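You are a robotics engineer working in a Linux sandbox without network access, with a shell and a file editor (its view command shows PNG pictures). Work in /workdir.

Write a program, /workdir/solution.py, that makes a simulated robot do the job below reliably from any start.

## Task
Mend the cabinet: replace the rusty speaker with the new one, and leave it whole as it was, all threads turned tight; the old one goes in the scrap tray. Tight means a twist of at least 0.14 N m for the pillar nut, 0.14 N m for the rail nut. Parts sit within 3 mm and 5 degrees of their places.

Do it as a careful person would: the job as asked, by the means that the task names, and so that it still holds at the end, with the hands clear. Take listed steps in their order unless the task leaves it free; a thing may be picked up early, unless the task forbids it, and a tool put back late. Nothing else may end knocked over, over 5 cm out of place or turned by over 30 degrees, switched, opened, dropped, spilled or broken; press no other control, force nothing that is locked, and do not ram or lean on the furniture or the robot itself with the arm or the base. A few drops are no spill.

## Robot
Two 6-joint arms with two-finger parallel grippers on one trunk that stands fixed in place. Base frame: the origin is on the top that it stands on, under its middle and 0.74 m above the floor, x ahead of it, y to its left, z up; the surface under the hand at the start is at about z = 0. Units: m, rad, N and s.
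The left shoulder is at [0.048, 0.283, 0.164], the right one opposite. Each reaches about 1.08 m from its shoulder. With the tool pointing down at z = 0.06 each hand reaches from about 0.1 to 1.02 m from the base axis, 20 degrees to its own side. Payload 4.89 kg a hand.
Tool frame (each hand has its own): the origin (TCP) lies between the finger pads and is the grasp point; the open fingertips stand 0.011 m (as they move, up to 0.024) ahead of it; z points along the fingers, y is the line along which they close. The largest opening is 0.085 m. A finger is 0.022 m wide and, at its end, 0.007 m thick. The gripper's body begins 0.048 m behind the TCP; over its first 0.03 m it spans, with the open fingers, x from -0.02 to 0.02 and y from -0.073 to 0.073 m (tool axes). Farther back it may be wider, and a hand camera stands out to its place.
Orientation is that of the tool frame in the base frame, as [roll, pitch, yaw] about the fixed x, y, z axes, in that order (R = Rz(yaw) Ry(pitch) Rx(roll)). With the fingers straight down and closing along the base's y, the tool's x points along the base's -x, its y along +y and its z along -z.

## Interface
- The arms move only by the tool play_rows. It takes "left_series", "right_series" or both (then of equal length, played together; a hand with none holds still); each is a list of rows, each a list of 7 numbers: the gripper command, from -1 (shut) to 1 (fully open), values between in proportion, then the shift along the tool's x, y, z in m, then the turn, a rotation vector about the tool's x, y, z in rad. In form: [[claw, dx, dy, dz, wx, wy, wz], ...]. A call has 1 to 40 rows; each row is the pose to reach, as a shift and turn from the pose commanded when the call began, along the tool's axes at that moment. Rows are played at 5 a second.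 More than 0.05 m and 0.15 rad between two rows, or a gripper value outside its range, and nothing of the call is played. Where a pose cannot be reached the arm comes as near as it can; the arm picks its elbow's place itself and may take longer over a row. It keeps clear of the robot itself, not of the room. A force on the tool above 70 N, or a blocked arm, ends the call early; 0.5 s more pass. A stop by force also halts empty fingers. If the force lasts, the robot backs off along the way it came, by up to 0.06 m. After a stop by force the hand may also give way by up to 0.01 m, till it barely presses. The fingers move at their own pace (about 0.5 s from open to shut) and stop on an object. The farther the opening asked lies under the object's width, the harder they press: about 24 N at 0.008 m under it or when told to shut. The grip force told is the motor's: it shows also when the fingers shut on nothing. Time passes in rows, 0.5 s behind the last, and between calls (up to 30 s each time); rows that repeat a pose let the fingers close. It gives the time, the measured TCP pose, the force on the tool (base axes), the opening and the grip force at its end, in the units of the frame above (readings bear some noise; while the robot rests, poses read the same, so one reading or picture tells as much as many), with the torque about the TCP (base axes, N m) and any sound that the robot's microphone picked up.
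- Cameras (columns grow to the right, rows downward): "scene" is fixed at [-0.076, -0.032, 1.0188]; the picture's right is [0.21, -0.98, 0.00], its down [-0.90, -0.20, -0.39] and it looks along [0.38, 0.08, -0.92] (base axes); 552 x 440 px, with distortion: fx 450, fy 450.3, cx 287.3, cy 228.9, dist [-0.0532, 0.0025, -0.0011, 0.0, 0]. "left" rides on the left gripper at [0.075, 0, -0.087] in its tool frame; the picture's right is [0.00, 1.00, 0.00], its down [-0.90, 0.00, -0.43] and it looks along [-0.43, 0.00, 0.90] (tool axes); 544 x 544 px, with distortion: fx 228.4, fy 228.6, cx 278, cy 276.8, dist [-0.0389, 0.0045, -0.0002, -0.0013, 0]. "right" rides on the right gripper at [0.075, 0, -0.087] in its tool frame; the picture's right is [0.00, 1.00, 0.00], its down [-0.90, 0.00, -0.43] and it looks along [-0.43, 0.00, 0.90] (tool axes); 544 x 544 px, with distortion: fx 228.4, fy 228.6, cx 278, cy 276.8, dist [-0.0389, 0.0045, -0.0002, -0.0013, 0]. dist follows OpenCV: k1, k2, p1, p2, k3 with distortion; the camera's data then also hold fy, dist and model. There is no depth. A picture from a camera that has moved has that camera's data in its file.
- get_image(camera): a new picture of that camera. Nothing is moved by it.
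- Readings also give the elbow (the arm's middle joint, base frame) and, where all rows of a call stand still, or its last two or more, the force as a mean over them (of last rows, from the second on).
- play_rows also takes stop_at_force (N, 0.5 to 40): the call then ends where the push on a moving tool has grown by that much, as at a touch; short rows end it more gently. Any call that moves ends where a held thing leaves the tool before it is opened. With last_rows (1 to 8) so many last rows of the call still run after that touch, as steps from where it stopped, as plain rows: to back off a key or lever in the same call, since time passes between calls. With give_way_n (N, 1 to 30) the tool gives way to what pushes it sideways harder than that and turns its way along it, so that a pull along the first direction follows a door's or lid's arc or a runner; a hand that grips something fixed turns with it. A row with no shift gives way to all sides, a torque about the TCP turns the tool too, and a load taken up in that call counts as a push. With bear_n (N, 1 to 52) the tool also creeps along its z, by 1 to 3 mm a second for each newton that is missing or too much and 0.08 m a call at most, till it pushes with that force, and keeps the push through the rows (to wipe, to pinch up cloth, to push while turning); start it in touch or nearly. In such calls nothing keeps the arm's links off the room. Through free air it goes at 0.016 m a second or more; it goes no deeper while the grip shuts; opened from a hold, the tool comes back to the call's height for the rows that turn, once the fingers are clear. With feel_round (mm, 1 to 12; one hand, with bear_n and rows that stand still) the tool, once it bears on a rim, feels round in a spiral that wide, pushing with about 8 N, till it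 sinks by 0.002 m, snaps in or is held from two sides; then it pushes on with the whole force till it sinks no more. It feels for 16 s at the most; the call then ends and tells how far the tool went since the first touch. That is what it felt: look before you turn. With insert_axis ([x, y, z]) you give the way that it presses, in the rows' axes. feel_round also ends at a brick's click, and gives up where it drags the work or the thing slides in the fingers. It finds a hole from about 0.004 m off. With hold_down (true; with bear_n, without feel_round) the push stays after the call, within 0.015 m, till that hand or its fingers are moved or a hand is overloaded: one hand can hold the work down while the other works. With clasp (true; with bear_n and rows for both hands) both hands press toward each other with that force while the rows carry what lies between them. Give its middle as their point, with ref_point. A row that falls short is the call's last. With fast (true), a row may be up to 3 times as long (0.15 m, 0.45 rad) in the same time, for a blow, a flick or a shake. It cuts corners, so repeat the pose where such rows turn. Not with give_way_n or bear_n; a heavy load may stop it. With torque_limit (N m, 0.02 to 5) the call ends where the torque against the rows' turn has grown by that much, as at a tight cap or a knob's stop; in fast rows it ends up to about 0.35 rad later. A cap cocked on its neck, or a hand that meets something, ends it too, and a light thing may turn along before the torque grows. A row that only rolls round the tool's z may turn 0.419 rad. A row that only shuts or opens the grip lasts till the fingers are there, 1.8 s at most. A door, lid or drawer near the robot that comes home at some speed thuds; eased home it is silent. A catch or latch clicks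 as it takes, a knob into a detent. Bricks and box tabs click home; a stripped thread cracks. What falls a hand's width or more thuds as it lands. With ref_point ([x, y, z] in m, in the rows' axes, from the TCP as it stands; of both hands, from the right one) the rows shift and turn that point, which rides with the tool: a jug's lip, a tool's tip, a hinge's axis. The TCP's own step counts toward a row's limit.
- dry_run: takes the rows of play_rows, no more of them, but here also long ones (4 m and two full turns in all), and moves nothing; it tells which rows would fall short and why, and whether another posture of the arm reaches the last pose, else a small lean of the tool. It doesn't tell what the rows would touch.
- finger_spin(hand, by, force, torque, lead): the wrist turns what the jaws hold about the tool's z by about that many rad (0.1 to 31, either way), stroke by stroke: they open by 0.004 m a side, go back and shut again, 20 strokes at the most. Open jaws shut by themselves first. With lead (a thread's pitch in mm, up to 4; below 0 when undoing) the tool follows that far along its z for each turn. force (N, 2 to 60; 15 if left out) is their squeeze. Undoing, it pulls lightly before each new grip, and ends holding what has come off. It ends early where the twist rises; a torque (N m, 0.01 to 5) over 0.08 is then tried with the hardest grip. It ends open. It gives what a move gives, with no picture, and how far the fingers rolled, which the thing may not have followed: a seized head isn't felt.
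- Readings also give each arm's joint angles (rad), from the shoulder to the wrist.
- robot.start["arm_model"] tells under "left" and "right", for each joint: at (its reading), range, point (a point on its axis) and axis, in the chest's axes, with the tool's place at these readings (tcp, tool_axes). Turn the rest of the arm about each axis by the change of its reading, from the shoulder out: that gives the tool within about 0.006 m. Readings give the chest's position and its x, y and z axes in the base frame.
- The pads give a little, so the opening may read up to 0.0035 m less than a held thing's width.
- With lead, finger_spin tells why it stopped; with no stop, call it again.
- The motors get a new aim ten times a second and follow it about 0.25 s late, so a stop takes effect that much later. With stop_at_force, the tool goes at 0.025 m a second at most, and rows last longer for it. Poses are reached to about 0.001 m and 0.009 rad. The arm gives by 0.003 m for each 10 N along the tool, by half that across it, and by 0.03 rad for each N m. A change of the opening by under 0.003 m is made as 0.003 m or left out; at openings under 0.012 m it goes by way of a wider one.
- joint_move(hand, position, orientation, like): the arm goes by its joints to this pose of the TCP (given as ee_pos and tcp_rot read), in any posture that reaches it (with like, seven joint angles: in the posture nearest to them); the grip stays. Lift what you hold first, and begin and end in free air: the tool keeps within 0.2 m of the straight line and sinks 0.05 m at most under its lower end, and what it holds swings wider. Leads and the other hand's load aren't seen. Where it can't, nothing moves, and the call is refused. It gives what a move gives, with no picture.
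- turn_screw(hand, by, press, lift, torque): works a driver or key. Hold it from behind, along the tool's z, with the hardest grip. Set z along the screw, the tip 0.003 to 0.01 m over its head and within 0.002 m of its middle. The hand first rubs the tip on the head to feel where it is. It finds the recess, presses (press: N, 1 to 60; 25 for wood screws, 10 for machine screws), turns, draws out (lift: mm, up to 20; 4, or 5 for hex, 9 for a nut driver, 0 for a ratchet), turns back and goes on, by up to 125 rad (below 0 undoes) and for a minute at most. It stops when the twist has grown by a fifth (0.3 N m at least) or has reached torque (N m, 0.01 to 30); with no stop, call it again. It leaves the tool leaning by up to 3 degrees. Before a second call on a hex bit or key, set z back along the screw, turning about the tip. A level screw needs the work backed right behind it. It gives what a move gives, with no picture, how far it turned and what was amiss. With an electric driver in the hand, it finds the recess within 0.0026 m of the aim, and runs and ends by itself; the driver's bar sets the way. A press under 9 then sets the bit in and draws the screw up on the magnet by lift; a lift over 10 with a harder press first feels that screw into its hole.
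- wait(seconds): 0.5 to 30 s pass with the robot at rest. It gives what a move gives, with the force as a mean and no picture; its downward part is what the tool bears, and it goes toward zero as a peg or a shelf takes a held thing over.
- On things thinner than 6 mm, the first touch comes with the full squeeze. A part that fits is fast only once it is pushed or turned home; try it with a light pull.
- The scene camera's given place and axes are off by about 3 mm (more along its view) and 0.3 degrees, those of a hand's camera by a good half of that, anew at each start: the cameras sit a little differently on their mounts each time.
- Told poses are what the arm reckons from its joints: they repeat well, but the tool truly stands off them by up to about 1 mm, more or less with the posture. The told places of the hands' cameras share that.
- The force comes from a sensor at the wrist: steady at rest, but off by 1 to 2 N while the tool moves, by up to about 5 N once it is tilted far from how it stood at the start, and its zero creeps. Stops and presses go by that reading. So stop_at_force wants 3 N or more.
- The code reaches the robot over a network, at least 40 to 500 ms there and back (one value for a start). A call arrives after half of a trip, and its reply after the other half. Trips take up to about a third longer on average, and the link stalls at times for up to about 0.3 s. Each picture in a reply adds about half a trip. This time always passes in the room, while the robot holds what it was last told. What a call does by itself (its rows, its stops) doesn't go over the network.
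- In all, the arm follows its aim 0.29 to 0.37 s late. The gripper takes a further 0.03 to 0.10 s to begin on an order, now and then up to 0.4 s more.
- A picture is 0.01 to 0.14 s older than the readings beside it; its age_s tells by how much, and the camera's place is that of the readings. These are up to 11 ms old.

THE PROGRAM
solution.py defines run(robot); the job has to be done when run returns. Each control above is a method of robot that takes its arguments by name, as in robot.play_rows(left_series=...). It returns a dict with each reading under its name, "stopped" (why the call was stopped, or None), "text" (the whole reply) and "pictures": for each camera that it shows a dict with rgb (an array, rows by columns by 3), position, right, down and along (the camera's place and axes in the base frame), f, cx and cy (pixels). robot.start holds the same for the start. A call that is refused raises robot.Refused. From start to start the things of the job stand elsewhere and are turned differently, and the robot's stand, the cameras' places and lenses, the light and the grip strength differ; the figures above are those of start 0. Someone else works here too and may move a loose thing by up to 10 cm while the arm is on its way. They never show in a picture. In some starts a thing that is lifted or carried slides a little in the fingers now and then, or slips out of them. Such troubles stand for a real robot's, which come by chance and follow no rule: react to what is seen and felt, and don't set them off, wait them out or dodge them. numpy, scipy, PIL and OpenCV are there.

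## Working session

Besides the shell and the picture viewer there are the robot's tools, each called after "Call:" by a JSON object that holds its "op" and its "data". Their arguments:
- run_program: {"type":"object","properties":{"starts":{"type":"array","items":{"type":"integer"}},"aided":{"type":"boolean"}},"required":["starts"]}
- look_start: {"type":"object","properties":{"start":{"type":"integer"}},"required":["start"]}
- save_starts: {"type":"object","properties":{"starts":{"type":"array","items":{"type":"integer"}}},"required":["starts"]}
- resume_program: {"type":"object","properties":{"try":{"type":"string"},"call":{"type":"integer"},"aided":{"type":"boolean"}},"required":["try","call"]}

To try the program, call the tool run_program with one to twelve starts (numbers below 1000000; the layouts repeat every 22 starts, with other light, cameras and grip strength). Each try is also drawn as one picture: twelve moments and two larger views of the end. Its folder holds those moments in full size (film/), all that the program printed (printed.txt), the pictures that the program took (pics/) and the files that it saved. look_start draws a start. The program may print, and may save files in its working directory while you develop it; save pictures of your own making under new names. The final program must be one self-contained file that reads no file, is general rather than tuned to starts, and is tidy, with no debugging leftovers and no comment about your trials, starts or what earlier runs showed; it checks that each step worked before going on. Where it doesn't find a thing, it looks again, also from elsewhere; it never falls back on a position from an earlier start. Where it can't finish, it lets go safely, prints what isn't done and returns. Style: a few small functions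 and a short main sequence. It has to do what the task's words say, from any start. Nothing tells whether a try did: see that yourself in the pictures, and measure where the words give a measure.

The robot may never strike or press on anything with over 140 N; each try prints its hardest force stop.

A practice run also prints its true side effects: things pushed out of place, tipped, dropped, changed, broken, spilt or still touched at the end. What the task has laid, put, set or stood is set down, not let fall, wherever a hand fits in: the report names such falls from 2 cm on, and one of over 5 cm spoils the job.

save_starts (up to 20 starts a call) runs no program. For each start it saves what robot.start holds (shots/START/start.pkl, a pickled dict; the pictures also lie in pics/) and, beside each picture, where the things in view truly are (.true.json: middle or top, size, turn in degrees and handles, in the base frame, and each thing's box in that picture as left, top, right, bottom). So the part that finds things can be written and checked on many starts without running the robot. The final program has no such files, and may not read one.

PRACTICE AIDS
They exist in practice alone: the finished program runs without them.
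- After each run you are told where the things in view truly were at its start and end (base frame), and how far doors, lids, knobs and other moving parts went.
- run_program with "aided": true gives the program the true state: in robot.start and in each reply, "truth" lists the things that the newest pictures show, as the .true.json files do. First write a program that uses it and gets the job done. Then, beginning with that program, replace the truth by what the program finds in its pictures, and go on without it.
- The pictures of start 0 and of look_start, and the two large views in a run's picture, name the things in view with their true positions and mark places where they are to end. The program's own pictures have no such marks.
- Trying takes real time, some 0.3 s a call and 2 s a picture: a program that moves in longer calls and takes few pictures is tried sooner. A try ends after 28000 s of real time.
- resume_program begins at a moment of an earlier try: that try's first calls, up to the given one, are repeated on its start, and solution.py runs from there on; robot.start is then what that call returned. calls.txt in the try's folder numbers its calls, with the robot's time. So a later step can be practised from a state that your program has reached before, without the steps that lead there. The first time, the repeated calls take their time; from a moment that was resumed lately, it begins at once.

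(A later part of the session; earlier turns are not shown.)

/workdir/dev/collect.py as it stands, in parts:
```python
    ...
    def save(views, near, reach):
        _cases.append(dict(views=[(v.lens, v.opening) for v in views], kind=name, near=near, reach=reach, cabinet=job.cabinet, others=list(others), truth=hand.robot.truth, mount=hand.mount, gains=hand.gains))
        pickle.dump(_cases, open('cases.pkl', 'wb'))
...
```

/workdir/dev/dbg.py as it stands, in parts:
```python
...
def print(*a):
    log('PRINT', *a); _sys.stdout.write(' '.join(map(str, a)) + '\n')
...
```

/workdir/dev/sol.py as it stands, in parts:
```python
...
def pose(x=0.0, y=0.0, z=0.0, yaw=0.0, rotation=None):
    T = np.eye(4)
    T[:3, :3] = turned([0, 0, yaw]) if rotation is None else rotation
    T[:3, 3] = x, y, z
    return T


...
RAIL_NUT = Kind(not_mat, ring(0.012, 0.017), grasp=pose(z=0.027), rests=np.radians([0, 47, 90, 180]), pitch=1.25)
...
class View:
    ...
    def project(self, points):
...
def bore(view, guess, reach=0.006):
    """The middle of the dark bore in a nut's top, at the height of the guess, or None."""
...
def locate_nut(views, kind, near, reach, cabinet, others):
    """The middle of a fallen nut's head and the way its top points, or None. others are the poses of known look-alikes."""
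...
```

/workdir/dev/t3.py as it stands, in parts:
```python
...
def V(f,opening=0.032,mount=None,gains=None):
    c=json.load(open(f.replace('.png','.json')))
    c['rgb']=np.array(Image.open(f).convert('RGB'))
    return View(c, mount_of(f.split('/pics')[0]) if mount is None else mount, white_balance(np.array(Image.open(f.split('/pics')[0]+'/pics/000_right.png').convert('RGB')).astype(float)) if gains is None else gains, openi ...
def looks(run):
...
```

```bash
cd /workdir; sed -n 420,800p dev/sol.py
```

```text
        tilt = np.where(inside & (x[:, 3] > 0.6), x[:, 3], kind.rests[abs(x[:, 3:4] - kind.rests).argmin(1)])
        sin, cos = np.sin(tilt), np.cos(tilt)
        z = np.maximum(0.011 * sin + HEAD / 2 * abs(cos), 0.0055 * sin + (kind.top[2] - HEAD / 2) * cos)
        return np.c_[x[:, :2], z + inside * x[:, 2]], np.c_[sin * np.cos(x[:, 4]), sin * np.sin(x[:, 4]), cos]

    def contrast(view, mask, head, axis):
        flat = abs(axis[:, 2]) > 0.999    # upright sides mirror what is round them, so only the head's upper face shows
        head = head + np.outer(flat, UP * HEAD / 2)
        ray = unit(head - view.camera[:3, 3])
        across = unit(np.cross(ray, axis))
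        plane = np.stack([across, np.cross(across, ray)], 1)
        edge = silhouette(kind.top[2], (plane[:, 1] * axis).sum(1) * ~flat, abs((ray * axis).sum(1)))
        seen = [view.sample(mask, (edge[..., :2] + out * edge[..., 2:]) @ plane + head[:, None]) for out in (-0.0015, -0.004, 0.0015, 0.004)]
        return (seen[0] + seen[1] - seen[2] - seen[3]) / 2

    def score(x):
        head, axis = lying(x)
        taken = sum(np.linalg.norm(head[:, :2] - other[:2, 3], axis=1) < 0.014 for other in others)
        steps = np.mean([contrast(view, mask, head, axis) for view, mask in zip(views, masks)], 0)
        taken += np.linalg.norm(head - axis * (kind.top[2] - HEAD) / 2 - placed(cabinet, FLOOR * UP), axis=1) < 0.054
        propped = 3 * np.minimum(x[:, 2] - FLOOR, 0.02) + 0.25 * np.minimum(abs(x[:, 3:4] - kind.rests).min(1), 0.25)
        return steps.mean(1) - 0.3 * steps.std(1) - taken - propped
    half = kind.rests[-1] / 2 + 0.15
    x, best = climb(score, np.r_[near[:2, 3], FLOOR + 0.04, half, 0], np.array([reach, reach, 0.04, half, 4]), np.array([0.008, 0.008, 0.008, 0.3, 0.3]))
    return [v[0] for v in lying(x[None])] + [best]


def stands_at(view, kind, T):
    """Whether a thing of the kind stands upright at T."""
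    seen = refine(view, kind, T) if kind in NUTS else settle(view, kind, T, [0])
    return seen is not None and np.linalg.norm(seen[:3, 3] - T[:3, 3]) < 0.005 and lean(seen) < 0.04


def in_hand(view, part):
    """The pose of the held part in the hand, which may have slid since it was last seen."""
    kind, guess = part.kind, view.hand @ part.held
    if kind not in NUTS:
        T = settle(view, kind, guess, [0, 0.004, -0.004, -0.008, -0.012])
        return part.held if T is None else inv(view.hand) @ T
    top = placed(guess, kind.top)
    middle = bore(view, top, 0.008)
    if middle is None:
        return part.held
    ray = middle - view.camera[:3, 3]
    return pose(z=ray[2] * (top - middle)[:2] @ ray[:2] / (ray[:2] @ ray[:2])) @ part.held


def bare(view, spot, kind):
    """Whether nothing but the mat shows where a thing would stand."""
    points = placed(spot, kind.outline[:, :3] * [1, 1, 0] * np.array([0.3, 0.7, 1.2])[:, None, None])
    return view.shows(points).all() and not_mat(view.colours(points)).mean() < 0.45


def calibrate(views, tops):
    """The camera's true mount and the nuts' tops, from pictures that show them from several sides, or None."""
    sightings = [(view, i, bore(view, top, 0.01)) for view in views for i, top in enumerate(tops)]
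    sightings = [(view, i, view.project(middle)) for view, i, middle in sightings if middle is not None]

    def misfit(x):
        points = x[6:].reshape(-1, 3)
        return np.concatenate([view.set_mount(x[:6]).project(points[i]) - pixel for view, i, pixel in sightings]
                              + [x[:3] * 50, x[3:6] * 33, (points[:, 2] - tops[:, 2]) * 330])
    result = least_squares(misfit, np.r_[np.zeros(6), tops.ravel()], x_scale=1e-3, loss="soft_l1", f_scale=0.2)
    if len(sightings) < 10 or np.median(abs(result.fun)) > 0.3:
        return None
    return result.x[:6], result.x[6:].reshape(-1, 3)


# ---------------------------------------------------------------- moving

def row(opening, z=0.0, roll=0.0):
    return [[opening, 0, 0, z, 0, 0, roll]]


def wrist_middle(T):
    """The heading round which the wrist has nearly half a turn either way, with the hand at T."""
    x, y = T[:2, 3] - ARM_BASE[:2, 3]
    return np.arctan2(y, x) - np.arcsin(0.133 / max(np.hypot(x, y), 0.2)) - np.pi


def over(T, z, yaw):
    """An upright pose of the hand at that height, as near over T as the arm's base allows."""
    out = T[:2, 3] - ARM_BASE[:2, 3]
    return pose(*ARM_BASE[:2, 3] + unit(out) * max(np.linalg.norm(out), KEEP_OUT), z, yaw)


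def crowding(T, blocks):
    """How deep the hand at T would stand in the blocks, each a pose of its top's middle with its half sizes."""
    z = np.arange(-0.02, 0.1, 0.005)
    y = np.interp(z, [-0.02, 0.004, 0.015, 0.022, 0.06], [0.024, 0.034, 0.035, 0.044, 0.066])
    fingers = [np.c_[x + 0 * z, side * y, z] for x in (-0.012, 0.012) for side in (1, -1)]
    points, depth = placed(T, np.vstack([*fingers, ring(0.02, 0.07, 0.075)[:, :3], ring(0.045, 0.2)[:, :3]])), 0.0
    for top, half_x, half_y in blocks:
        x, y, z = placed(inv(top), points).T
        depth += np.clip(np.min([half_x - abs(x), half_y - abs(y), -z], 0) + 0.004, 0, None).sum()
    return depth + 10 * max(KEEP_OUT + 0.005 - apart(T @ pose(z=0.2), ARM_BASE), 0)


def rolls(opening, start, end, z=0.0):
    """Rows that roll the wrist, counter-clockwise as seen from above."""
    return [row(opening, z, a)[0] for a in np.linspace(start, end, int(abs(end - start) / 0.41) + 2)[1:]]


class Hand:
    """One arm with its gripper and camera. Its rows are in the hand's axes, with the opening in m."""

    def __init__(self, robot, side):
        self.robot, self.side = robot, side
        self.mount, self.asked, self.part = np.zeros(6), 0.085, None
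        self.gains = white_balance(robot.start["pictures"][side]["rgb"].astype(float))
        self.read(robot.start)
        self.aim = self.pose

    def read(self, reply):
        r = {name[len(self.side) + 1:]: value for name, value in reply.items() if name.startswith(self.side)}
        self.pose = pose(*r["ee_pos"], rotation=Rotation.from_euler("xyz", r["tcp_rot"]).as_matrix()) @ FLIP
        self.width, self.push, self.twist = r["width"], r.get("mean force", r["wrist_force"])[2], r["ft_torque"][2]
        self.room_cw, self.room_ccw = np.abs(r.get("joints allow a turn about the tool's z of", [0, 0]))
        joints = r["joint angles"]
        self.wrist = (joints[0] - joints[6]) * (1 if self.side == "right" else -1) - np.pi

    def play(self, rows, **options):
        """Plays the rows and tells whether they were stopped."""
        series = [[min(w / 0.0425 - 1, 1.0), x, -y, -z, a, -b, -c] for w, x, y, z, a, b, c in np.array(rows, float).tolist()]
        reply = self.robot.play_rows(**{self.side + "_series": series}, **options)
        self.read(reply)
        self.asked, last = rows[-1][0], pose(*rows[-1][1:4], rotation=turned(rows[-1][4:]))
        self.aim = self.aim @ last
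        if reply["stopped"] or "bear_n" in options or np.abs(self.aim - self.pose).max() > 0.03:
            self.aim = self.pose
        if self.part and self.width < self.part.kind.width - 0.005:
            raise Astray(f"the {self.part.name} slipped out of the fingers")
        return bool(reply["stopped"])

    def go(self, target, opening=None, step=0.048, **options):
        """Moves straight to the pose and tells whether a touch stopped it."""
        yaws = [nearest(heading(T), self.wrist) for T in (self.aim, target)]
        if abs(yaws[1] - yaws[0]) > 0.3:
            middle = wrist_middle(target @ pose(z=0.25))
            yaws[1] = middle + np.clip(nearest(yaws[1] - middle, 0), -3, 3)
        ends = [np.r_[T[:3, 3], yaw, Rotation.from_matrix((pose(yaw=-yaw) @ T)[:3, :3]).as_rotvec()]
                for T, yaw in zip((self.aim, target), yaws)]
        change = ends[1] - ends[0]
        n = int(max(np.linalg.norm(change[:3]) / step, np.linalg.norm(change[3:]) / 0.14)) + 1
        way = [pose(*v[:4]) @ pose(rotation=turned(v[4:])) for v in np.linspace(*ends, n + 1)[1:]]
        for i in range(0, n, 20):
            steps = [inv(self.aim) @ T for T in way[i:i + 20]]
            rows = [[opening or self.asked, *T[:3, 3], *Rotation.from_matrix(T[:3, :3]).as_rotvec()] for T in steps]
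            if self.play(rows, **options):
                if options:
                    return True
                break
        if np.linalg.norm(self.pose[:3, 3] - target[:3, 3]) > 0.02:
            raise Trouble("the hand did not get where it was sent")
        return False

    def touch(self, target):
        return self.go(target, step=0.003, stop_at_force=4)

    def rise(self, z=HIGH):
        if self.aim[2, 3] < z - 0.003:
            self.go(at_height(self.aim, z))

    def travel(self, target, opening=None):
        """Goes up, across and down to the pose."""
        self.rise()
        above = at_height(target, max(HIGH, target[2, 3]))
        if opening or np.abs(above - self.aim).max() > 0.003:
            self.go(above, opening)
        if target[2, 3] < HIGH - 0.003:
            self.go(target)

    def grip(self, opening):
        self.play(row(opening) * 2)

    def roll(self, by, **options):
        return self.play(rolls(self.asked, 0, by), **options)

    def picture(self):
        """Takes a picture, whose camera data also tell the hand's pose exactly."""
        view = View(self.robot.get_image(camera=self.side)["pictures"][self.side], self.mount, self.gains, self.width)
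        self.aim = view.hand
        return view

    def look(self):
        """Takes a picture and measures in it how the part is held."""
        view = self.picture()
        if self.part:
            self.part.held = in_hand(view, self.part)
        return view

    def look_round(self, T, z=0.29):
        """Pictures of a place from three sides."""
        views, middle = [], wrist_middle(T)
        for yaw in middle + np.array([1.8, 0, -1.8]) * np.sign(self.wrist - middle):
            (self.go if views else self.travel)(over(T, z, yaw))
            views.append(self.picture())
        return views

    def hold(self, part):
        """Shuts on the part under the hand."""
        self.grip(SHUT)
        if abs(self.width - part.kind.width) > 0.004:
            raise Astray(f"the fingers missed the {part.name}")
        self.part, part.held = part, inv(part.kind.grasp)

    def let_go(self, part):
        self.part = None
        self.grip(part.kind.opening)

    def lift(self):
        """Draws the held part up gently, off whatever it stood on."""
        start = self.aim
        if self.go(pose(z=0.025) @ start, step=0.005, stop_at_force=6 if self.part.kind in NUTS else 15):
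            self.go(start)
            raise Astray(f"the {self.part.name} doesn't come free")

    def carrying(self, T):
        """The hand's pose that puts the held part at T."""
        return T @ inv(self.part.held)


# ---------------------------------------------------------------- threads

def on_thread(hand, slack):
    """Whether the thread holds the gripped nut against a light pull. slack is the reading with no load."""
    for _ in range(2):
        hand.play(row(SHUT, 0.002) * 3)
        if hand.push - slack < -2.2:
            hand.play(row(SHUT, -0.002))
            return True
    return False


def unscrew(hand, kind):
    """Turns the nut under the open hand off its stud and ends holding it."""
    hand.play(row(kind.opening) * 3)
    slack, z = hand.push, 0.0
    for _ in range(12):
        back, on = 0.05 - hand.room_cw, hand.room_ccw - 0.05
        hand.play(row(kind.opening, z) + rolls(kind.opening, 0, back, z) + row(kind.opening, z, back)
                  + row(SHUT, z, back) + rolls(SHUT, back, on, z) + row(SHUT, z + PITCH + 0.002, on) * 3)
        z = -0.002
        if hand.push - slack > -2.2 and not on_thread(hand, slack):
            return
    hand.grip(kind.opening)
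    raise Trouble("a nut doesn't come off")


def run_down(hand, kind):
    """Turns the nut under the open hand down its thread until it meets its seat."""
    turn = 0.0
    for _ in range(12):
        back = np.floor(hand.room_ccw / EIGHTH) * EIGHTH
        hand.play(row(kind.opening) + rolls(kind.opening, 0, back) + row(kind.opening, 0, back)
                  + row(SLIPPING, 0, back) + row(SLIPPING, -0.0007, back) * 2)
        start = hand.wrist
        stopped = hand.roll(0.05 - hand.room_cw, torque_limit=0.15)
        turn += start - hand.wrist
        if stopped and turn > 34:
            return
    hand.grip(kind.opening)
    raise Trouble("a nut doesn't reach its seat")


def tighten(hand, kind):
    """Grips the seated nut hard and turns it on in small steps until the twist is well over what is asked."""
    hand.grip(kind.opening)
    for _ in range(3):
        if hand.room_cw < 2 * EIGHTH:
            hand.roll(2 * EIGHTH)
        hand.grip(SHUT)
        twists, most = [], 0.0
        while len(twists) < 15 and most < 0.24:
            hand.play(row(SHUT, 0, -0.1) * 3)
            twists.append(hand.twist)
            most = max(most, sum(twists[-3:]) / 3)
        hand.grip(kind.opening)
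        if most > 0.17:
            return
    raise Trouble("a nut doesn't get tight")


# ---------------------------------------------------------------- the job

class Job:
    def __init__(self, robot):
        self.hand, self.other_hand = Hand(robot, "right"), Hand(robot, "left")
        corners = (1, 1), (1, -1), (-1, -1), (-1, 1)
        self.rail_nuts = [Part("rail nut", RAIL_NUT, pose(0.129 * x, 0, 0.096), 0.1075) for x in (1, -1)]
        self.pillar_nuts = [Part("pillar nut", PILLAR_NUT, pose(0.042 * x, 0.042 * y, 0.019), 0.0307) for x, y in corners]
        self.rail = Part("rail", RAIL, pose(z=0.084), 0.1075)
        self.old = Part("rusty speaker", OLD_SPEAKER, pose(z=FLOOR), 0.0307)
        self.new = Part("new speaker", SPEAKER, pose(z=FLOOR), 0.0307)
        self.rim = self.cabinet = self.rim_to_cabinet = None

    def search(self, name, kind, near=None, others=()):
        """Yields the poses at which a thing shows, looking first where it was last seen, then from one place after another."""
        last = near
        for lookout in LOOKOUTS * 2:
            for place in [lookout] if last is None else [over(last, 0.24, heading(last)), lookout]:
                self.hand.travel(place)
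                guess, reach = (pose(*place[:2, 3], 0, -1.6), 0.4) if near is None else (near, 0.25)
                last = find(self.hand.look(), kind, guess, reach, others)
                if last is not None:
                    yield last
                    break
        raise Trouble(f"the {name} isn't found")

    def survey(self):
        """Clears the left arm away, finds the things and measures the camera's mount on the pillar nuts."""
        hand = self.hand
        for way in (pose(0.4, 0.15, 0.55, -np.pi), pose(0.15, 0.1, 0.66, -3.85), pose(-0.02, 0.14, 0.68, -4.55)):
            self.other_hand.go(way)
        hand.rise(0.36)
        for rim in self.search("cabinet", CABINET):
            views = [hand.look()]
            hand.travel(at_height(rim, HIGH))
            for by in (1.5, -3.0, 1.5):
                hand.roll(by)
                views.append(hand.look())
            measured = calibrate(views, np.array([placed(rim @ nut.home, PILLAR_NUT.top) for nut in self.pillar_nuts]))
            if measured:
                break
        hand.mount, tops = measured
        along = tops[0] + tops[1] - tops[2] - tops[3]
        self.cabinet = pose(*tops.mean(0)[:2], 0, np.arctan2(along[1], along[0]))
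        self.rim = fit(views[-1].set_mount(hand.mount), RIM, self.cabinet)[0]
        self.rim_to_cabinet = inv(self.rim) @ self.cabinet

    def parked_nuts(self, but):
        return [nut for nut in self.rail_nuts + self.pillar_nuts if nut is not but and nut.at is not None]

    def free_spot(self, part):
        """A bare place on the mat for a nut or the rail."""
        for lookout in pose(0.34, -0.33, 0.32, -1.8), pose(0.45, -0.42, 0.34, -np.pi):
            self.hand.travel(lookout)
            view = self.hand.look()
            for spot in NUT_SPOTS if part.kind in NUTS else RAIL_SPOTS:
                if bare(view, spot, part.kind) and all(apart(spot, nut.at) > 0.04 for nut in self.parked_nuts(part)):
                    return spot
        raise Trouble(f"there is no room for the {part.name}")

    def find_cabinet(self):
        """Measures the cabinet's pose from right above it, where its rim always looks the same."""
        elsewhere = self.search("cabinet", CABINET, self.rim)
        while True:
            self.hand.travel(at_height(self.rim, HIGH))
            view = self.hand.look()
            rim, agree = fit(view, RIM, (matches(view, CABINET, self.rim, 0.04) + [self.rim])[0])
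            moved, self.rim = apart(rim, self.rim), rim if agree > 0.5 else next(elsewhere)
            if agree > 0.5 and moved < 0.006:
                self.cabinet = rim @ self.rim_to_cabinet
                return view

    def take_out(self, part):
        """Takes a part off its studs in the cabinet."""
        hand, kind = self.hand, part.kind
        self.find_cabinet()
        home = pose(z=THREAD * part.loose) @ self.cabinet @ part.home
        hand.travel(pose(z=0.035) @ home @ kind.grasp, kind.opening)
        view = hand.look()
        T = refine(view, kind, home) if kind in NUTS else home if stands_at(view, kind, home) else None
        if T is None or hand.go(T @ kind.grasp, step=0.005, stop_at_force=8):
            raise Astray(f"the {part.name} isn't in its place")
        if kind in NUTS:
            unscrew(hand, kind)
            part.loose = True
        hand.hold(part)
        hand.lift()
        if kind in NUTS:
            hand.roll(heading(T) - hand.wrist)

    def note_terminal(self):
        """The new speaker's terminal has to point where the old one's does."""
        yaw = terminal_yaw(self.find_cabinet(), self.cabinet @ self.old.home)
        if yaw is None:
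            self.hand.travel(self.cabinet @ pose(z=HIGH, yaw=np.pi))
            yaw = terminal_yaw(self.hand.look(), self.cabinet @ self.old.home)
        if yaw is None:
            raise Trouble("the old speaker's terminal doesn't show")
```

```bash
cd /workdir; sed -n 800,1200p dev/sol.py
```

```text
            raise Trouble("the old speaker's terminal doesn't show")
        quarters = np.round((yaw - heading(self.cabinet)) / (np.pi / 2))
        self.old.home = self.new.home = pose(*self.old.home[:3, 3], quarters * np.pi / 2)

    def pick_up(self, part, near=None):
        """Finds a part on the bench and takes it."""
        hand, kind = self.hand, part.kind
        near = part.at if near is None else near
        others = [placed(nut.at, nut.kind.top) for nut in self.parked_nuts(part)]
        for T in self.search(part.name, kind, near, others):
            if apart(T, ARM_BASE) < KEEP_OUT:
                raise Astray(f"the {part.name} stands too near the arm's base")
            hand.travel(at_height(T @ kind.grasp, 0.11), kind.opening)
            T = find(hand.look(), kind, T, 0.02)
            if T is not None:
                hand.go(pose(z=0.02) @ T @ kind.grasp)
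                if not hand.go(T @ kind.grasp, step=0.005, stop_at_force=8):
                    break
        hand.hold(part)
        if kind in NUTS:
            view = hand.picture()
            seen = refine(view, kind, T)
            part.held = part.held if seen is None else inv(view.hand) @ seen
        hand.lift()
        if part.at is None:
            part.at = T

    def take_fallen(self, part, T):
        """Takes a speaker or rail that rests on something at about T. One that has to be fitted gets a new, exact grasp."""
        hand, kind = self.hand, part.kind
        hand.travel(T @ pose(z=0.05) @ kind.grasp, kind.opening + 0.01)
        seen = settle(hand.look(), kind, T, [0])
        hand.go((T if seen is None else seen) @ kind.grasp, step=0.005, stop_at_force=6)
        hand.hold(part)
        hand.lift()
        hand.rise()
        hand.go(pose(*hand.aim[:3, 3], heading(hand.aim)))
        if part is not self.old:
            self.park(part)
            self.pick_up(part)

    def other_nuts(self, part):
        """The poses of the tops of all nuts but this one."""
        nuts = [nut for nut in self.rail_nuts + self.pillar_nuts if nut is not part]
        return [(self.cabinet @ nut.home if nut.at is None else nut.at) @ pose(*nut.kind.top) for nut in nuts]

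    def head_grasp(self, part, head, axis):
        """The hand's pose across a nut's head that keeps best clear of all else, and its angle to the nut's axis."""
        blocks = [(pose(y=y, z=0.084), 0.134, 0.005) for y in (0.098, -0.098)] + [(pose(x, z=0.084), 0.005, 0.103) for x in (0.128, -0.128)]
        blocks += [(pose(z=0.068), 0.026, 0.026)] + [(pose(z=0.096), 0.139, 0.026)] * (self.rail.at is None)
        blocks = [(self.cabinet @ T, x, y) for T, x, y in blocks] + [(T, 0.012, 0.012) for T in self.other_nuts(part)] + [TRUNK]
        grasps = [frame(head, unit(z), axis - [0.02, 0, 0]) for z in grid(UP, 0.7, 0.07).reshape(-1, 3)]
        return min(((T, np.arccos(np.clip(axis @ T[:3, 2], -1, 1))) for T in grasps),
                   key=lambda g: crowding(g[0] @ pose(z=0.012), blocks) + 0.03 * lean(g[0]) ** 2 + 0.02 * max(g[1] - part.kind.pitch + 0.1, 0))

    def stand_up(self, part, head, axis):
        """Takes a nut by its head, however it lies, and sets it down as upright as the hand can turn it."""
        hand, kind = self.hand, part.kind
        grasp, angle = self.head_grasp(part, head, axis)
        hand.travel(grasp @ pose(z=0.11), kind.opening + 0.002)
        hand.go(grasp @ pose(z=0.05))
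        if hand.go(grasp @ pose(z=0.003), step=0.005, stop_at_force=5):
            hand.play(row(hand.asked, 0.002))
        hand.hold(part)
        depth = (inv(grasp) @ hand.aim)[2, 3]
        part.held = pose(z=-depth, rotation=turned([0, min(angle, kind.pitch), 0])) @ pose(z=HEAD / 2 - kind.top[2])
        hand.go(hand.aim @ pose(z=0.06), step=0.01, stop_at_force=8)
        hand.travel(at_height(TURNING_SPOT, HIGH))
        hand.travel(hand.carrying(pose(z=0.015) @ TURNING_SPOT))
        hand.touch(hand.carrying(pose(z=-0.008) @ TURNING_SPOT))
        hand.let_go(part)
        hand.play(row(hand.asked, 0.04))
        hand.travel(at_height(TURNING_SPOT, HIGH))

    def right_nut(self, part, near):
        """Finds a fallen nut and sees to it that it stands upright on the bench, within reach. Tells where."""
        others = self.other_nuts(part)
        for _ in range(4):
            views = self.hand.look_round(near)
            head, axis, score = locate_nut(views, part.kind, near, 0.15, self.cabinet, others)
            if score < 0.2:
                break
            near = pose(*head[:2], 0, -1.8)
            views += self.hand.look_round(near, max(head[2] + 0.12, 0.15))
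            head, axis, score = locate_nut(views, part.kind, near, 0.02, self.cabinet, others)
            if axis[2] > 0.93 and head[2] < part.kind.top[2] and apart(near, ARM_BASE) > KEEP_OUT + 0.005:
                break
            self.stand_up(part, head, axis)
            near = pose(*TURNING_SPOT[:2, 3], 0, -1.8)
        return near

    def retrieve(self, part):
        """Takes a part anew from wherever it has come to lie."""
        hand, kind = self.hand, part.kind
        near = pose(*hand.pose[:2, 3], 0, heading(hand.pose))
        if kind in NUTS:
            if apart(near, self.cabinet @ part.home) < 0.02:
                try:
                    return self.take_out(part)
                except Astray as trouble:
                    print(trouble)
                    hand.let_go(part)
            near = self.right_nut(part, near)
        else:
            T = locate(hand.look_round(near), kind, near)
            if T is not None:
                top = placed(T, kind.top)
                if top[2] > kind.top[2] + 0.006:
                    return self.take_fallen(part, T)
                near = pose(*top[:2], 0, heading(T))
        self.pick_up(part, near)

    def set_down(self, part):
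        """Lowers the held part until it stands in its place on the bench, lets go and checks that it stays."""
        hand, T = self.hand, part.at
        hand.look()
        hand.go(hand.carrying(pose(z=0.012) @ T))
        for _ in range(3):
            if hand.touch(hand.carrying(pose(z=-0.008) @ T)) and (hand.pose @ part.held)[2, 3] < T[2, 3] + 0.003:
                break
        hand.let_go(part)
        hand.rise(0.12)
        view = hand.look()
        if not stands_at(view, part.kind, T):
            raise Astray(f"the {part.name} doesn't stand where it was put")
        return view

    def park(self, part):
        self.hand.travel(at_height(self.hand.carrying(part.at), HIGH))
        self.set_down(part)

    def scrap(self, part):
        """Sets the held speaker down in the tray."""
        hand, elsewhere = self.hand, self.search("scrap tray", TRAY)
        while True:
            tray = at_height(part.at, 0)
            hand.travel(hand.carrying(pose(z=0.05) @ tray))
            if refine(hand.look(), TRAY, tray) is not None:
                break
            part.at = at_height(next(elsewhere), TRAY_FLOOR)
        if refine(self.set_down(part), TRAY, tray) is None:
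            raise Astray(f"the {part.name} isn't in the tray")

    def line_up(self, part, T):
        """Moves the held part to T, correcting by sight until its holes stand true."""
        hand, ends = self.hand, part.kind.outline[:, :3] * [1, 1, 0]
        for _ in range(4):
            hand.go(hand.carrying(T))
            if np.abs(placed(hand.look().hand @ part.held, ends) - placed(T, ends))[:, :2].max() < 0.0004:
                return

    def put_over_studs(self, part):
        """Lowers the held part over its studs, feeling round for them if need be. Tells whether it went down."""
        hand = self.hand
        self.find_cabinet()
        T = self.cabinet @ part.home
        self.line_up(part, at_height(T, part.stud_top + 0.008))
        hand.touch(hand.carrying(at_height(T, part.stud_top - 0.005)))
        for feel in {}, {"feel_round": 3}:
            if (hand.pose @ part.held)[2, 3] > part.stud_top - 0.0035:
                hand.play(row(hand.asked) * 2, bear_n=6, **feel)
        tilt = lean(part.held)
        sunk = (hand.look().hand @ part.held)[2, 3] < part.stud_top - 0.0035
        if not sunk or abs(lean(part.held) - tilt) > 0.02:
            return False
        rest = T[2, 3] + THREAD * part.loose
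        if hand.push < 3:
            hand.touch(pose(z=rest - 0.004 - (hand.aim @ part.held)[2, 3]) @ hand.aim)
        return abs((hand.pose @ part.held)[2, 3] - rest) < 0.0025

    def put_in(self, part):
        """Puts the held part into its place; a nut is started on its thread."""
        hand, kind = self.hand, part.kind
        hand.play(row(hand.asked) * 3)
        slack = hand.push
        for _ in range(3):
            if self.put_over_studs(part):
                if kind not in NUTS:
                    return
                hand.play(rolls(SHUT, 0, -2 * EIGHTH, -0.0005))
                if on_thread(hand, slack):
                    return
            hand.lift()
        self.park(part)
        raise Astray(f"the {part.name} doesn't go onto its studs")

    def fasten(self, part):
        """Lets go of a part in its place, checks that it sits there, and turns a nut down tight."""
        hand, kind, T = self.hand, part.kind, self.cabinet @ part.home
        hand.let_go(part)
        if kind in NUTS:
            top = bore(hand.look(), placed(T, kind.top + [0, 0, THREAD - PITCH / 4]))
            if top is not None:
                hand.go(pose(*top[:2], top[2] - kind.top[2], heading(hand.aim)) @ kind.grasp)
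            run_down(hand, kind)
            tighten(hand, kind)
            hand.rise(hand.aim[2, 3] + 0.03)
            hand.roll(heading(T) - hand.wrist)
        else:
            hand.rise(hand.aim[2, 3] + 0.04)
            if not stands_at(hand.look(), kind, T):
                raise Astray(f"the {part.name} doesn't sit in its place")

    def move(self, part, take, *steps):
        """Takes a part and does the steps with it, taking it anew whenever it goes astray."""
        for _ in range(6):
            try:
                for step in take, *steps:
                    step(part)
                return
            except Astray as trouble:
                print(trouble)
                self.hand.let_go(part)
                take = self.retrieve
        raise Trouble(f"the {part.name} keeps going astray")

    def remove(self, part):
        part.at = self.free_spot(part)
        self.move(part, self.take_out, self.park)

    def discard(self, part):
        part.at = at_height(next(self.search("scrap tray", TRAY)), TRAY_FLOOR)
        self.note_terminal()
        self.move(part, self.take_out, self.scrap)

    def install(self, part):
        self.move(part, self.pick_up, self.put_in, self.fasten)
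        part.at = None

    def finish(self):
        """Sets down whatever is still held and takes the hand clear."""
        if self.hand.part:
            self.park(self.hand.part)
        self.hand.rise(0.3)


def run(robot):
    job = Job(robot)
    steps = [(job.remove, part) for part in [*job.rail_nuts, job.rail, *job.pillar_nuts]] + [(job.discard, job.old)]
    steps += [(job.install, part) for part in [job.new, *job.pillar_nuts, job.rail, *job.rail_nuts]]
    try:
        job.survey()
        while steps:
            action, part = steps[0]
            action(part)
            steps.pop(0)
        print("The speaker is replaced and all nuts are tight.")
    except (Trouble, robot.Refused) as trouble:
        print(f"Stopped: {trouble}. Not done:", ", ".join(f"{action.__name__} {part.name}" for action, part in steps))
    try:
        job.finish()
    except (Trouble, robot.Refused) as trouble:
        print(f"The hand could not be cleared: {trouble}.")
```

```bash
cd /workdir/dev; cat c9.py; echo ------; cat t3.py; echo ------; cat c5.py; echo -----; cat slip.py; echo ------; cat nutdrop.py; echo -----; cat mk.py; echo ----; cat dbg.py; echo; cat ed.py; ls ../runs | tail -20
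```

```text
from c5 import *
# upright rail nuts from whole tries
for run,nears in (('../runs/027_start81',[(0.386,-0.56),(0.37,-0.485)]),('../runs/027_start82',[(0.336,-0.549)])):
    ls=[x for x in looks(run) if 'right_nut' in x[1]]
    vs=[V(f,w) for f,l,a,w in ls]
    for i,n in enumerate(nears):
        r=sol.locate_nut(vs[6*i:6*i+3],RAIL_NUT,pose(*n),0.15,pose(0.2,-0.03),[pose(0.336,-0.549)] if '81' in run else [pose(0.386,-0.56)])
        r2=sol.locate_nut(vs[6*i:6*i+6],RAIL_NUT,pose(*r[0][:2]),0.02,pose(0.2,-0.03),[])
        print(run,[np.round(x,3) for x in r],[np.round(x,3) for x in r2])
------
import sys,json,re,glob
sys.path.insert(0,'/workdir/dev')
import numpy as np, cv2
from PIL import Image
from sol import *
def mount_of(run):
    for l in open(run+'/log.txt'):
        if '= calibrate' in l: return np.array(json.loads(re.search(r'\[[^\]]*\]',l).group(0)))/1e3
    return np.zeros(6)
def V(f,opening=0.032,mount=None,gains=None):
    c=json.load(open(f.replace('.png','.json')))
    c['rgb']=np.array(Image.open(f).convert('RGB'))
    return View(c, mount_of(f.split('/pics')[0]) if mount is None else mount, white_balance(np.array(Image.open(f.split('/pics')[0]+'/pics/000_right.png').convert('RGB')).astype(float)) if gains is None else gains, opening)
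def looks(run):
    "pairs (picture file, log line, following lines, last width)"
    L=open(run+'/log.txt').read().split('\n'); out=[]; w=0.085
    files=[f for f in sorted(glob.glob(run+'/pics/*_right.png')) if '/000_' not in f]
    for i,l in enumerate(L):
        m=re.search(r' w(\d+\.\d) g',l)
        if m: w=float(m.group(1))/1e3
        if ' LOOK' in l:
            j=i+1
            while j<len(L) and L[j].startswith('    ='): j+=1
            out.append((l,L[i+1:j],w))
    assert len(files)==len(out),(len(files),len(out))
    return [(f,)+o for f,o in zip(files,out)]
def mm(T):
    return 'None' if T is None else '(%.1f %.1f %.1f | %.2f %.2f %.2f)' % (*T[:3, 3] * 1e3, *np.degrees(Rotation.from_matrix(T[:3, :3]).as_euler('xyz')))
------
from t3 import *
import pickle,time,sol
def load(run):
    out=[]
    for c in pickle.load(open('/workdir/runs/%s/cases.pkl'%run,'rb')):
        c['V']=[View(l,c['mount'],c['gains'],o) for l,o in c['views']]
        c['K']=PILLAR_NUT if c['kind']=='pillar nut' else RAIL_NUT
        c['ts']=[t for t in c['truth'] if t['name']==c['kind'] and all(np.linalg.norm(np.array(t['centre'][:2])-o[:2,3])>0.004 for o in c['others'])]
        out.append(c)
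    return out
def draw(c,res,mask=grey,half=None):
    out=[];kind=c['K']
    for v in c['V']:
        im=np.repeat((v.mask(mask)*255).astype(np.uint8)[...,None],3,2); im=(0.35*im+0.65*v.rgb.clip(0,255)).astype(np.uint8)
        for h,a,*s in res:
            p=v.project(np.array([h+a*0.0055,h-a*(kind.top[2]-0.0055)])).round().astype(int)
            cv2.line(im,tuple(p[0]),tuple(p[1]),(255,0,0),1); cv2.circle(im,tuple(p[0]),1,(255,0,0),-1)
        out.append(im[:330])
    return np.hstack(out)
def tell(c,r):
    if r is None: return 'none'
    k=c['K']; ce=r[0]-r[1]*(k.top[2]/2-0.0055)
    return 'est %s t%.0f %s true %s'%(np.round(ce*1e3).astype(int).tolist(),np.degrees(np.arccos(r[1][2])),['%.2f'%s for s in r[2:]],['%s t%d'%(np.round(np.array(t['centre'])*1e3).astype(int).tolist(),t['tilt']) for t in c['ts']])
def go(c): return sol.locate_nut(c['V'],c['K'],c['near'],c['reach'],c['cabinet'],c['others'])
if __name__=='__main__':
    cs=load(sys.argv[1]); ims=[]
    for i in map(int,sys.argv[2:]):
        t=time.time(); r=go(cs[i]); print(i,tell(cs[i],r),'%.1fs'%(time.time()-t)); ims.append(draw(cs[i],[] if r is None else [r]))
    Image.fromarray(np.vstack(ims)).save('/tmp/m.png')
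-----

import random
class Slipper:
    "opens the fingers at a chosen row of a carry"
    def __init__(s, hand):
        s.hand, s.play, s.left = hand, hand.play, None
        hand.play = s
    def __call__(s, rows, **o):
        h = s.hand
        if s.left is not None and h.part and abs(np.array(rows)[:, 1:]).max() > 0:
            if s.left < len(rows):
                k = s.left; s.left = None
                rows = [list(r) for r in rows[:k + 2]]
                for r in rows[k:]: r[0] = h.part.kind.width + 0.012
                part, h.part = h.part, None
                s.play(rows); s.play(row(SHUT) * 2); h.part = part
                raise Astray('TEST drop')
            s.left -= len(rows)
        return s.play(rows, **o)
def truth(robot, name):
    return [(np.round(np.array(t['centre'])*1e3).tolist(), t['yaw'], t['tilt']) for t in robot.truth if name in t['name']]
------

import pickle
_cases = []
_ln = locate_nut
def locate_nut(views, kind, near, reach, cabinet, others):
    r = _ln(views, kind, near, reach, cabinet, others)
    name = 'pillar nut' if kind is PILLAR_NUT else 'rail nut'
    _cases.append(dict(views=[(v.lens, v.opening) for v in views], kind=name, near=near, reach=reach, cabinet=cabinet, others=others, truth=_job.hand.robot.truth, mount=_job.hand.mount, gains=_job.hand.gains))
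    pickle.dump(_cases, open('cases.pkl', 'wb'))
    if r is None: print('   none'); return r
    c = r[0] - r[1] * (kind.top[2] / 2 - HEAD / 2)
    ts = [t for t in _job.hand.robot.truth if t['name'] == name and all(np.linalg.norm(np.array(t['centre'][:2]) - o[:2, 3]) > 0.004 for o in others)]
    print('   est', np.round(c * 1e3).astype(int).tolist(), 't%.0f' % np.degrees(np.arccos(r[1][2])), *['s%.2f' % s for s in r[2:]], 'true', *['%s t%d' % (np.round(np.array(t['centre']) * 1e3).astype(int).tolist(), t['tilt']) for t in ts])
    return r
def trial(job, part, to, k, z=None, tilt=0.25):
    "takes the parked part, drops it on the way, recovers it and parks it again"
    global _job; _job = job
    hand = job.hand
    print('TRIAL', part.name, to, k, z)
    job.pick_up(part)
    try:
        if z:
            hand.travel(pose(*to[:2], z, to[2]) @ pose(rotation=turned([0, tilt, 0]))); job.slip.left = 0; hand.go(pose(z=0.004) @ hand.aim)
        job.slip.left = k
        hand.travel(pose(*to[:2], HIGH, to[2]))
    except Astray:
        hand.let_go(part)
    job.move(part, job.retrieve, job.park)
-----
# usage: mk.py run expfile : builds solution.py that resumes with the survey's results of that run
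import sys; sys.path.insert(0,'/workdir/dev')
from t3 import *
run,exp=sys.argv[1:3]
L=open(run+'/log.txt').read().split('\n')
i=[k for k,l in enumerate(L) if '= calibrate' in l][-1]
a=re.match(r'\s*= calibrate (\[[^\]]*\]) (.*)',L[i]); mount=np.array(json.loads(a.group(1)))/1e3; tops=np.array(json.loads(a.group(2)))/1e3
x,y,_,_,_,_,yaw=re.search(r'\((.*)\)',L[i+1]).group(1).split()
rgb=np.array(Image.open(run+'/pics/000_right.png').convert('RGB')).astype(float)
g=white_balance(rgb)
head=f'''
def resumed(robot):
    robot.start = dict(robot.start, pictures={{s: dict(rgb=np.random.rand(9, 9, 3) + 99) for s in ('left', 'right')}})
    for k, v in dict(left_ee_pos=[0, 0, 0]).items(): robot.start.setdefault(k, v)
    job = Job(robot)
    job.hand.gains, job.hand.mount = np.float32({g.tolist()}), np.array({mount.tolist()})
    tops = np.array({tops.tolist()})
    along = tops[0] + tops[1] - tops[2] - tops[3]
    job.cabinet = pose(*tops.mean(0)[:2], 0, np.arctan2(along[1], along[0]))
    job.rim = pose({float(x)/1e3}, {float(y)/1e3}, 0, np.radians({yaw}))
    job.rim_to_cabinet = inv(job.rim) @ job.cabinet
    job.hand.asked = job.hand.width
    return job
def parked(job, parts):
    for nut, spot in zip(job.rail_nuts + job.pillar_nuts, NUT_SPOTS):
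        if nut in parts: nut.at, nut.loose = spot, True
    if job.rail in parts: job.rail.at = RAIL_SPOTS[0]
'''
open('/workdir/solution.py','w').write(open('/workdir/dev/sol.py').read()+open('/workdir/dev/dbg.py').read()+head+open(exp).read())
----


import sys as _sys
_LOG = open('log.txt', 'w')
def log(*a):
    _LOG.write(' '.join(str(np.round(x, 4).tolist()).replace(' ', '') if isinstance(x, (np.ndarray, float)) else str(x) for x in a) + '\n'); _LOG.flush()
def mm(T):
    return '(%.1f %.1f %.1f | %.2f %.2f %.2f)' % (*T[:3, 3] * 1e3, *np.degrees(Rotation.from_matrix(T[:3, :3]).as_euler('xyz')))
def _who():
    f, names = _sys._getframe(2), []
    while f and f.f_code.co_name != 'run':
        names.append(f.f_code.co_name); f = f.f_back
    return '.'.join(n for n in names[::-1][-3:] if not n.startswith('_'))
class _Spy:
    def __init__(s, robot): s.r, s.start, s.n, s.truth, s.seen, s.Refused = robot, robot.start, 0, None, {}, robot.Refused
    def __getattr__(s, name):
        def call(**kw):
            r = getattr(s.r, name)(**kw); s.n += 1
            if name == 'get_image':
                s.truth = r.get('truth'); out = []
                for t in s.truth or []:
                    if 'centre' in t and t['name'] != 'leaflet':
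                        k = (t['name'], tuple(t['centre']), t['yaw'], t['tilt'])
                        if k not in s.seen: s.seen[k] = 1; out.append('%s %s y%d t%d' % (t['name'][:8], (np.array(t['centre']) * 1e3).round().astype(int).tolist(), t['yaw'], t['tilt']))
                log(s.n, _who(), 'LOOK', '; '.join(out).replace(', ', ','))
            elif 'right_ee_pos' in r:
                g = lambda k: r['right_' + k]
                extra = [l for l in r['text'].split('\n') if not l.startswith(('left', 'right', 'chest', 't:', 'head', 'stopped')) and l.strip()]
                log(s.n, _who(), 't%.0f' % r['t'], np.array(g('ee_pos')) * 1e3, 'q%.2f' % (g('joint angles')[0] - g('joint angles')[6] - np.pi), 'F', np.round(r.get('right_mean force', g('wrist_force')), 1), 'T', np.array(g('ft_torque')),
                    'w%.1f' % (g('width') * 1e3), 'g%.0f' % g('gripper_force'), {k: v for k, v in kw.items() if 'series' not in k} or '', (r['stopped'] or '').replace('stopped in row ','STOP').replace(' (right hand)','')[:48], [e[-60:] for e in extra] or '')
            return r
        return call
def _trace(name):
    f = globals()[name]
    def _g(*a, **k):
        r = f(*a, **k); show = lambda x: mm(x) if isinstance(x, np.ndarray) and x.shape == (4, 4) else (np.round(x * 1e3, 2).tolist() if isinstance(x, np.ndarray) else (round(float(x), 2) if isinstance(x, float) else x))
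        log('    =', name, *([show(x) for x in r] if isinstance(r, (tuple, list)) else [show(r)])); return r
    globals()[name] = _g
for _n in ('settle', 'stands_at', 'refine', 'bore', 'in_hand', 'calibrate', 'bare', 'find', 'locate', 'locate_nut'):
    if _n in globals(): _trace(_n)
_fit = fit
_best = []
def fit(*a, **k):
    r = _fit(*a, **k)
    if k.get('level', True): log('    = fit', mm(r[0]), round(float(r[1]), 2))
    else: _best.append(round(float(r[1]), 2))
    return r
_settle = settle
def settle(*a):
    _best.clear(); r = _settle(*a); log('    = agree', sorted(set(_best))[::-1][:5]); return r
_run = run
def print(*a):
    log('PRINT', *a); _sys.stdout.write(' '.join(map(str, a)) + '\n')
def run(robot):
    _run(_Spy(robot))

class Ed:
    def __init__(s,f='/workdir/dev/sol.py'): s.f=f; s.s=open(f).read()
    def rep(s,a,b):
        assert s.s.count(a)==1,(s.s.count(a),a)
        s.s=s.s.replace(a,b)
    def between(s,a,b,new):
        assert s.s.count(a)==1,(s.s.count(a),a)
        i=s.s.index(a); j=s.s.index(b,i+1)
        s.s=s.s[:i]+new+s.s[j:]
    def save(s): open(s.f,'w').write(s.s)
019_start71
020_start30
020_start40
020_start46
020_start49
020_start72
020_start78
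020_start79
020_start80
021_start40
022_start40
022_start79
023_start40
024_start40
025_start79
026_start79
027_start81
027_start82
027_start83
027_start84
```

```bash
cd /workdir/dev; cat > c11.py <<'E'
from c5 import *
rows=[]
for run,nears in (('../runs/027_start81',[(0.386,-0.56),(0.37,-0.485)]),('../runs/027_start82',[(0.336,-0.549)])):
    ls=[x for x in looks(run) if 'right_nut' in x[1]]
    vs=[V(f,w) for f,l,a,w in ls]
    print(len(vs))
    for i,n in enumerate(nears):
        r=sol.locate_nut(vs[6*i:6*i+3],RAIL_NUT,pose(*n),0.15,pose(0.2,-0.03),[pose(0.336,-0.549)] if '81' in run else [pose(0.386,-0.56)])
        out=[]
        for v in vs[6*i:6*i+6]:
            top=np.r_[r[0][:2],0.017]
            b=bore(v,top,0.008)
            print(None if b is None else np.round(b*1e3,1),end=' ')
            p=v.project(top).round().astype(int)
            im=np.pad(v.rgb.clip(0,255).astype(np.uint8),((40,40),(40,40),(0,0)))[p[1]:p[1]+80,p[0]:p[0]+80]
            out.append(cv2.resize(im,None,fx=3,fy=3,interpolation=cv2.INTER_CUBIC))
        print()
        rows.append(np.hstack(out))
Image.fromarray(np.vstack(rows)).save('/tmp/m.png')
E
time python3 c11.py
```

```text
12
[ 444.8 -493.1   17. ] [ 444.7 -493.4   17. ] [ 444.5 -493.    17. ] [ 444.6 -493.    17. ] [ 444.8 -492.9   17. ] [ 444.5 -492.9   17. ] 
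[ 376.8 -484.9   17. ] None [ 377.1 -485.5   17. ] [ 377.1 -485.5   17. ] None [ 378.4 -485.2   17. ] 
6
[ 336.2 -549.5   17. ] [ 336.  -549.6   17. ] [ 335.7 -549.    17. ] [ 336.1 -549.3   17. ] [ 336.1 -549.5   17. ] [ 336.3 -549.2   17. ] 
real	0m10.859s
user	0m10.663s
sys	0m0.380s
```

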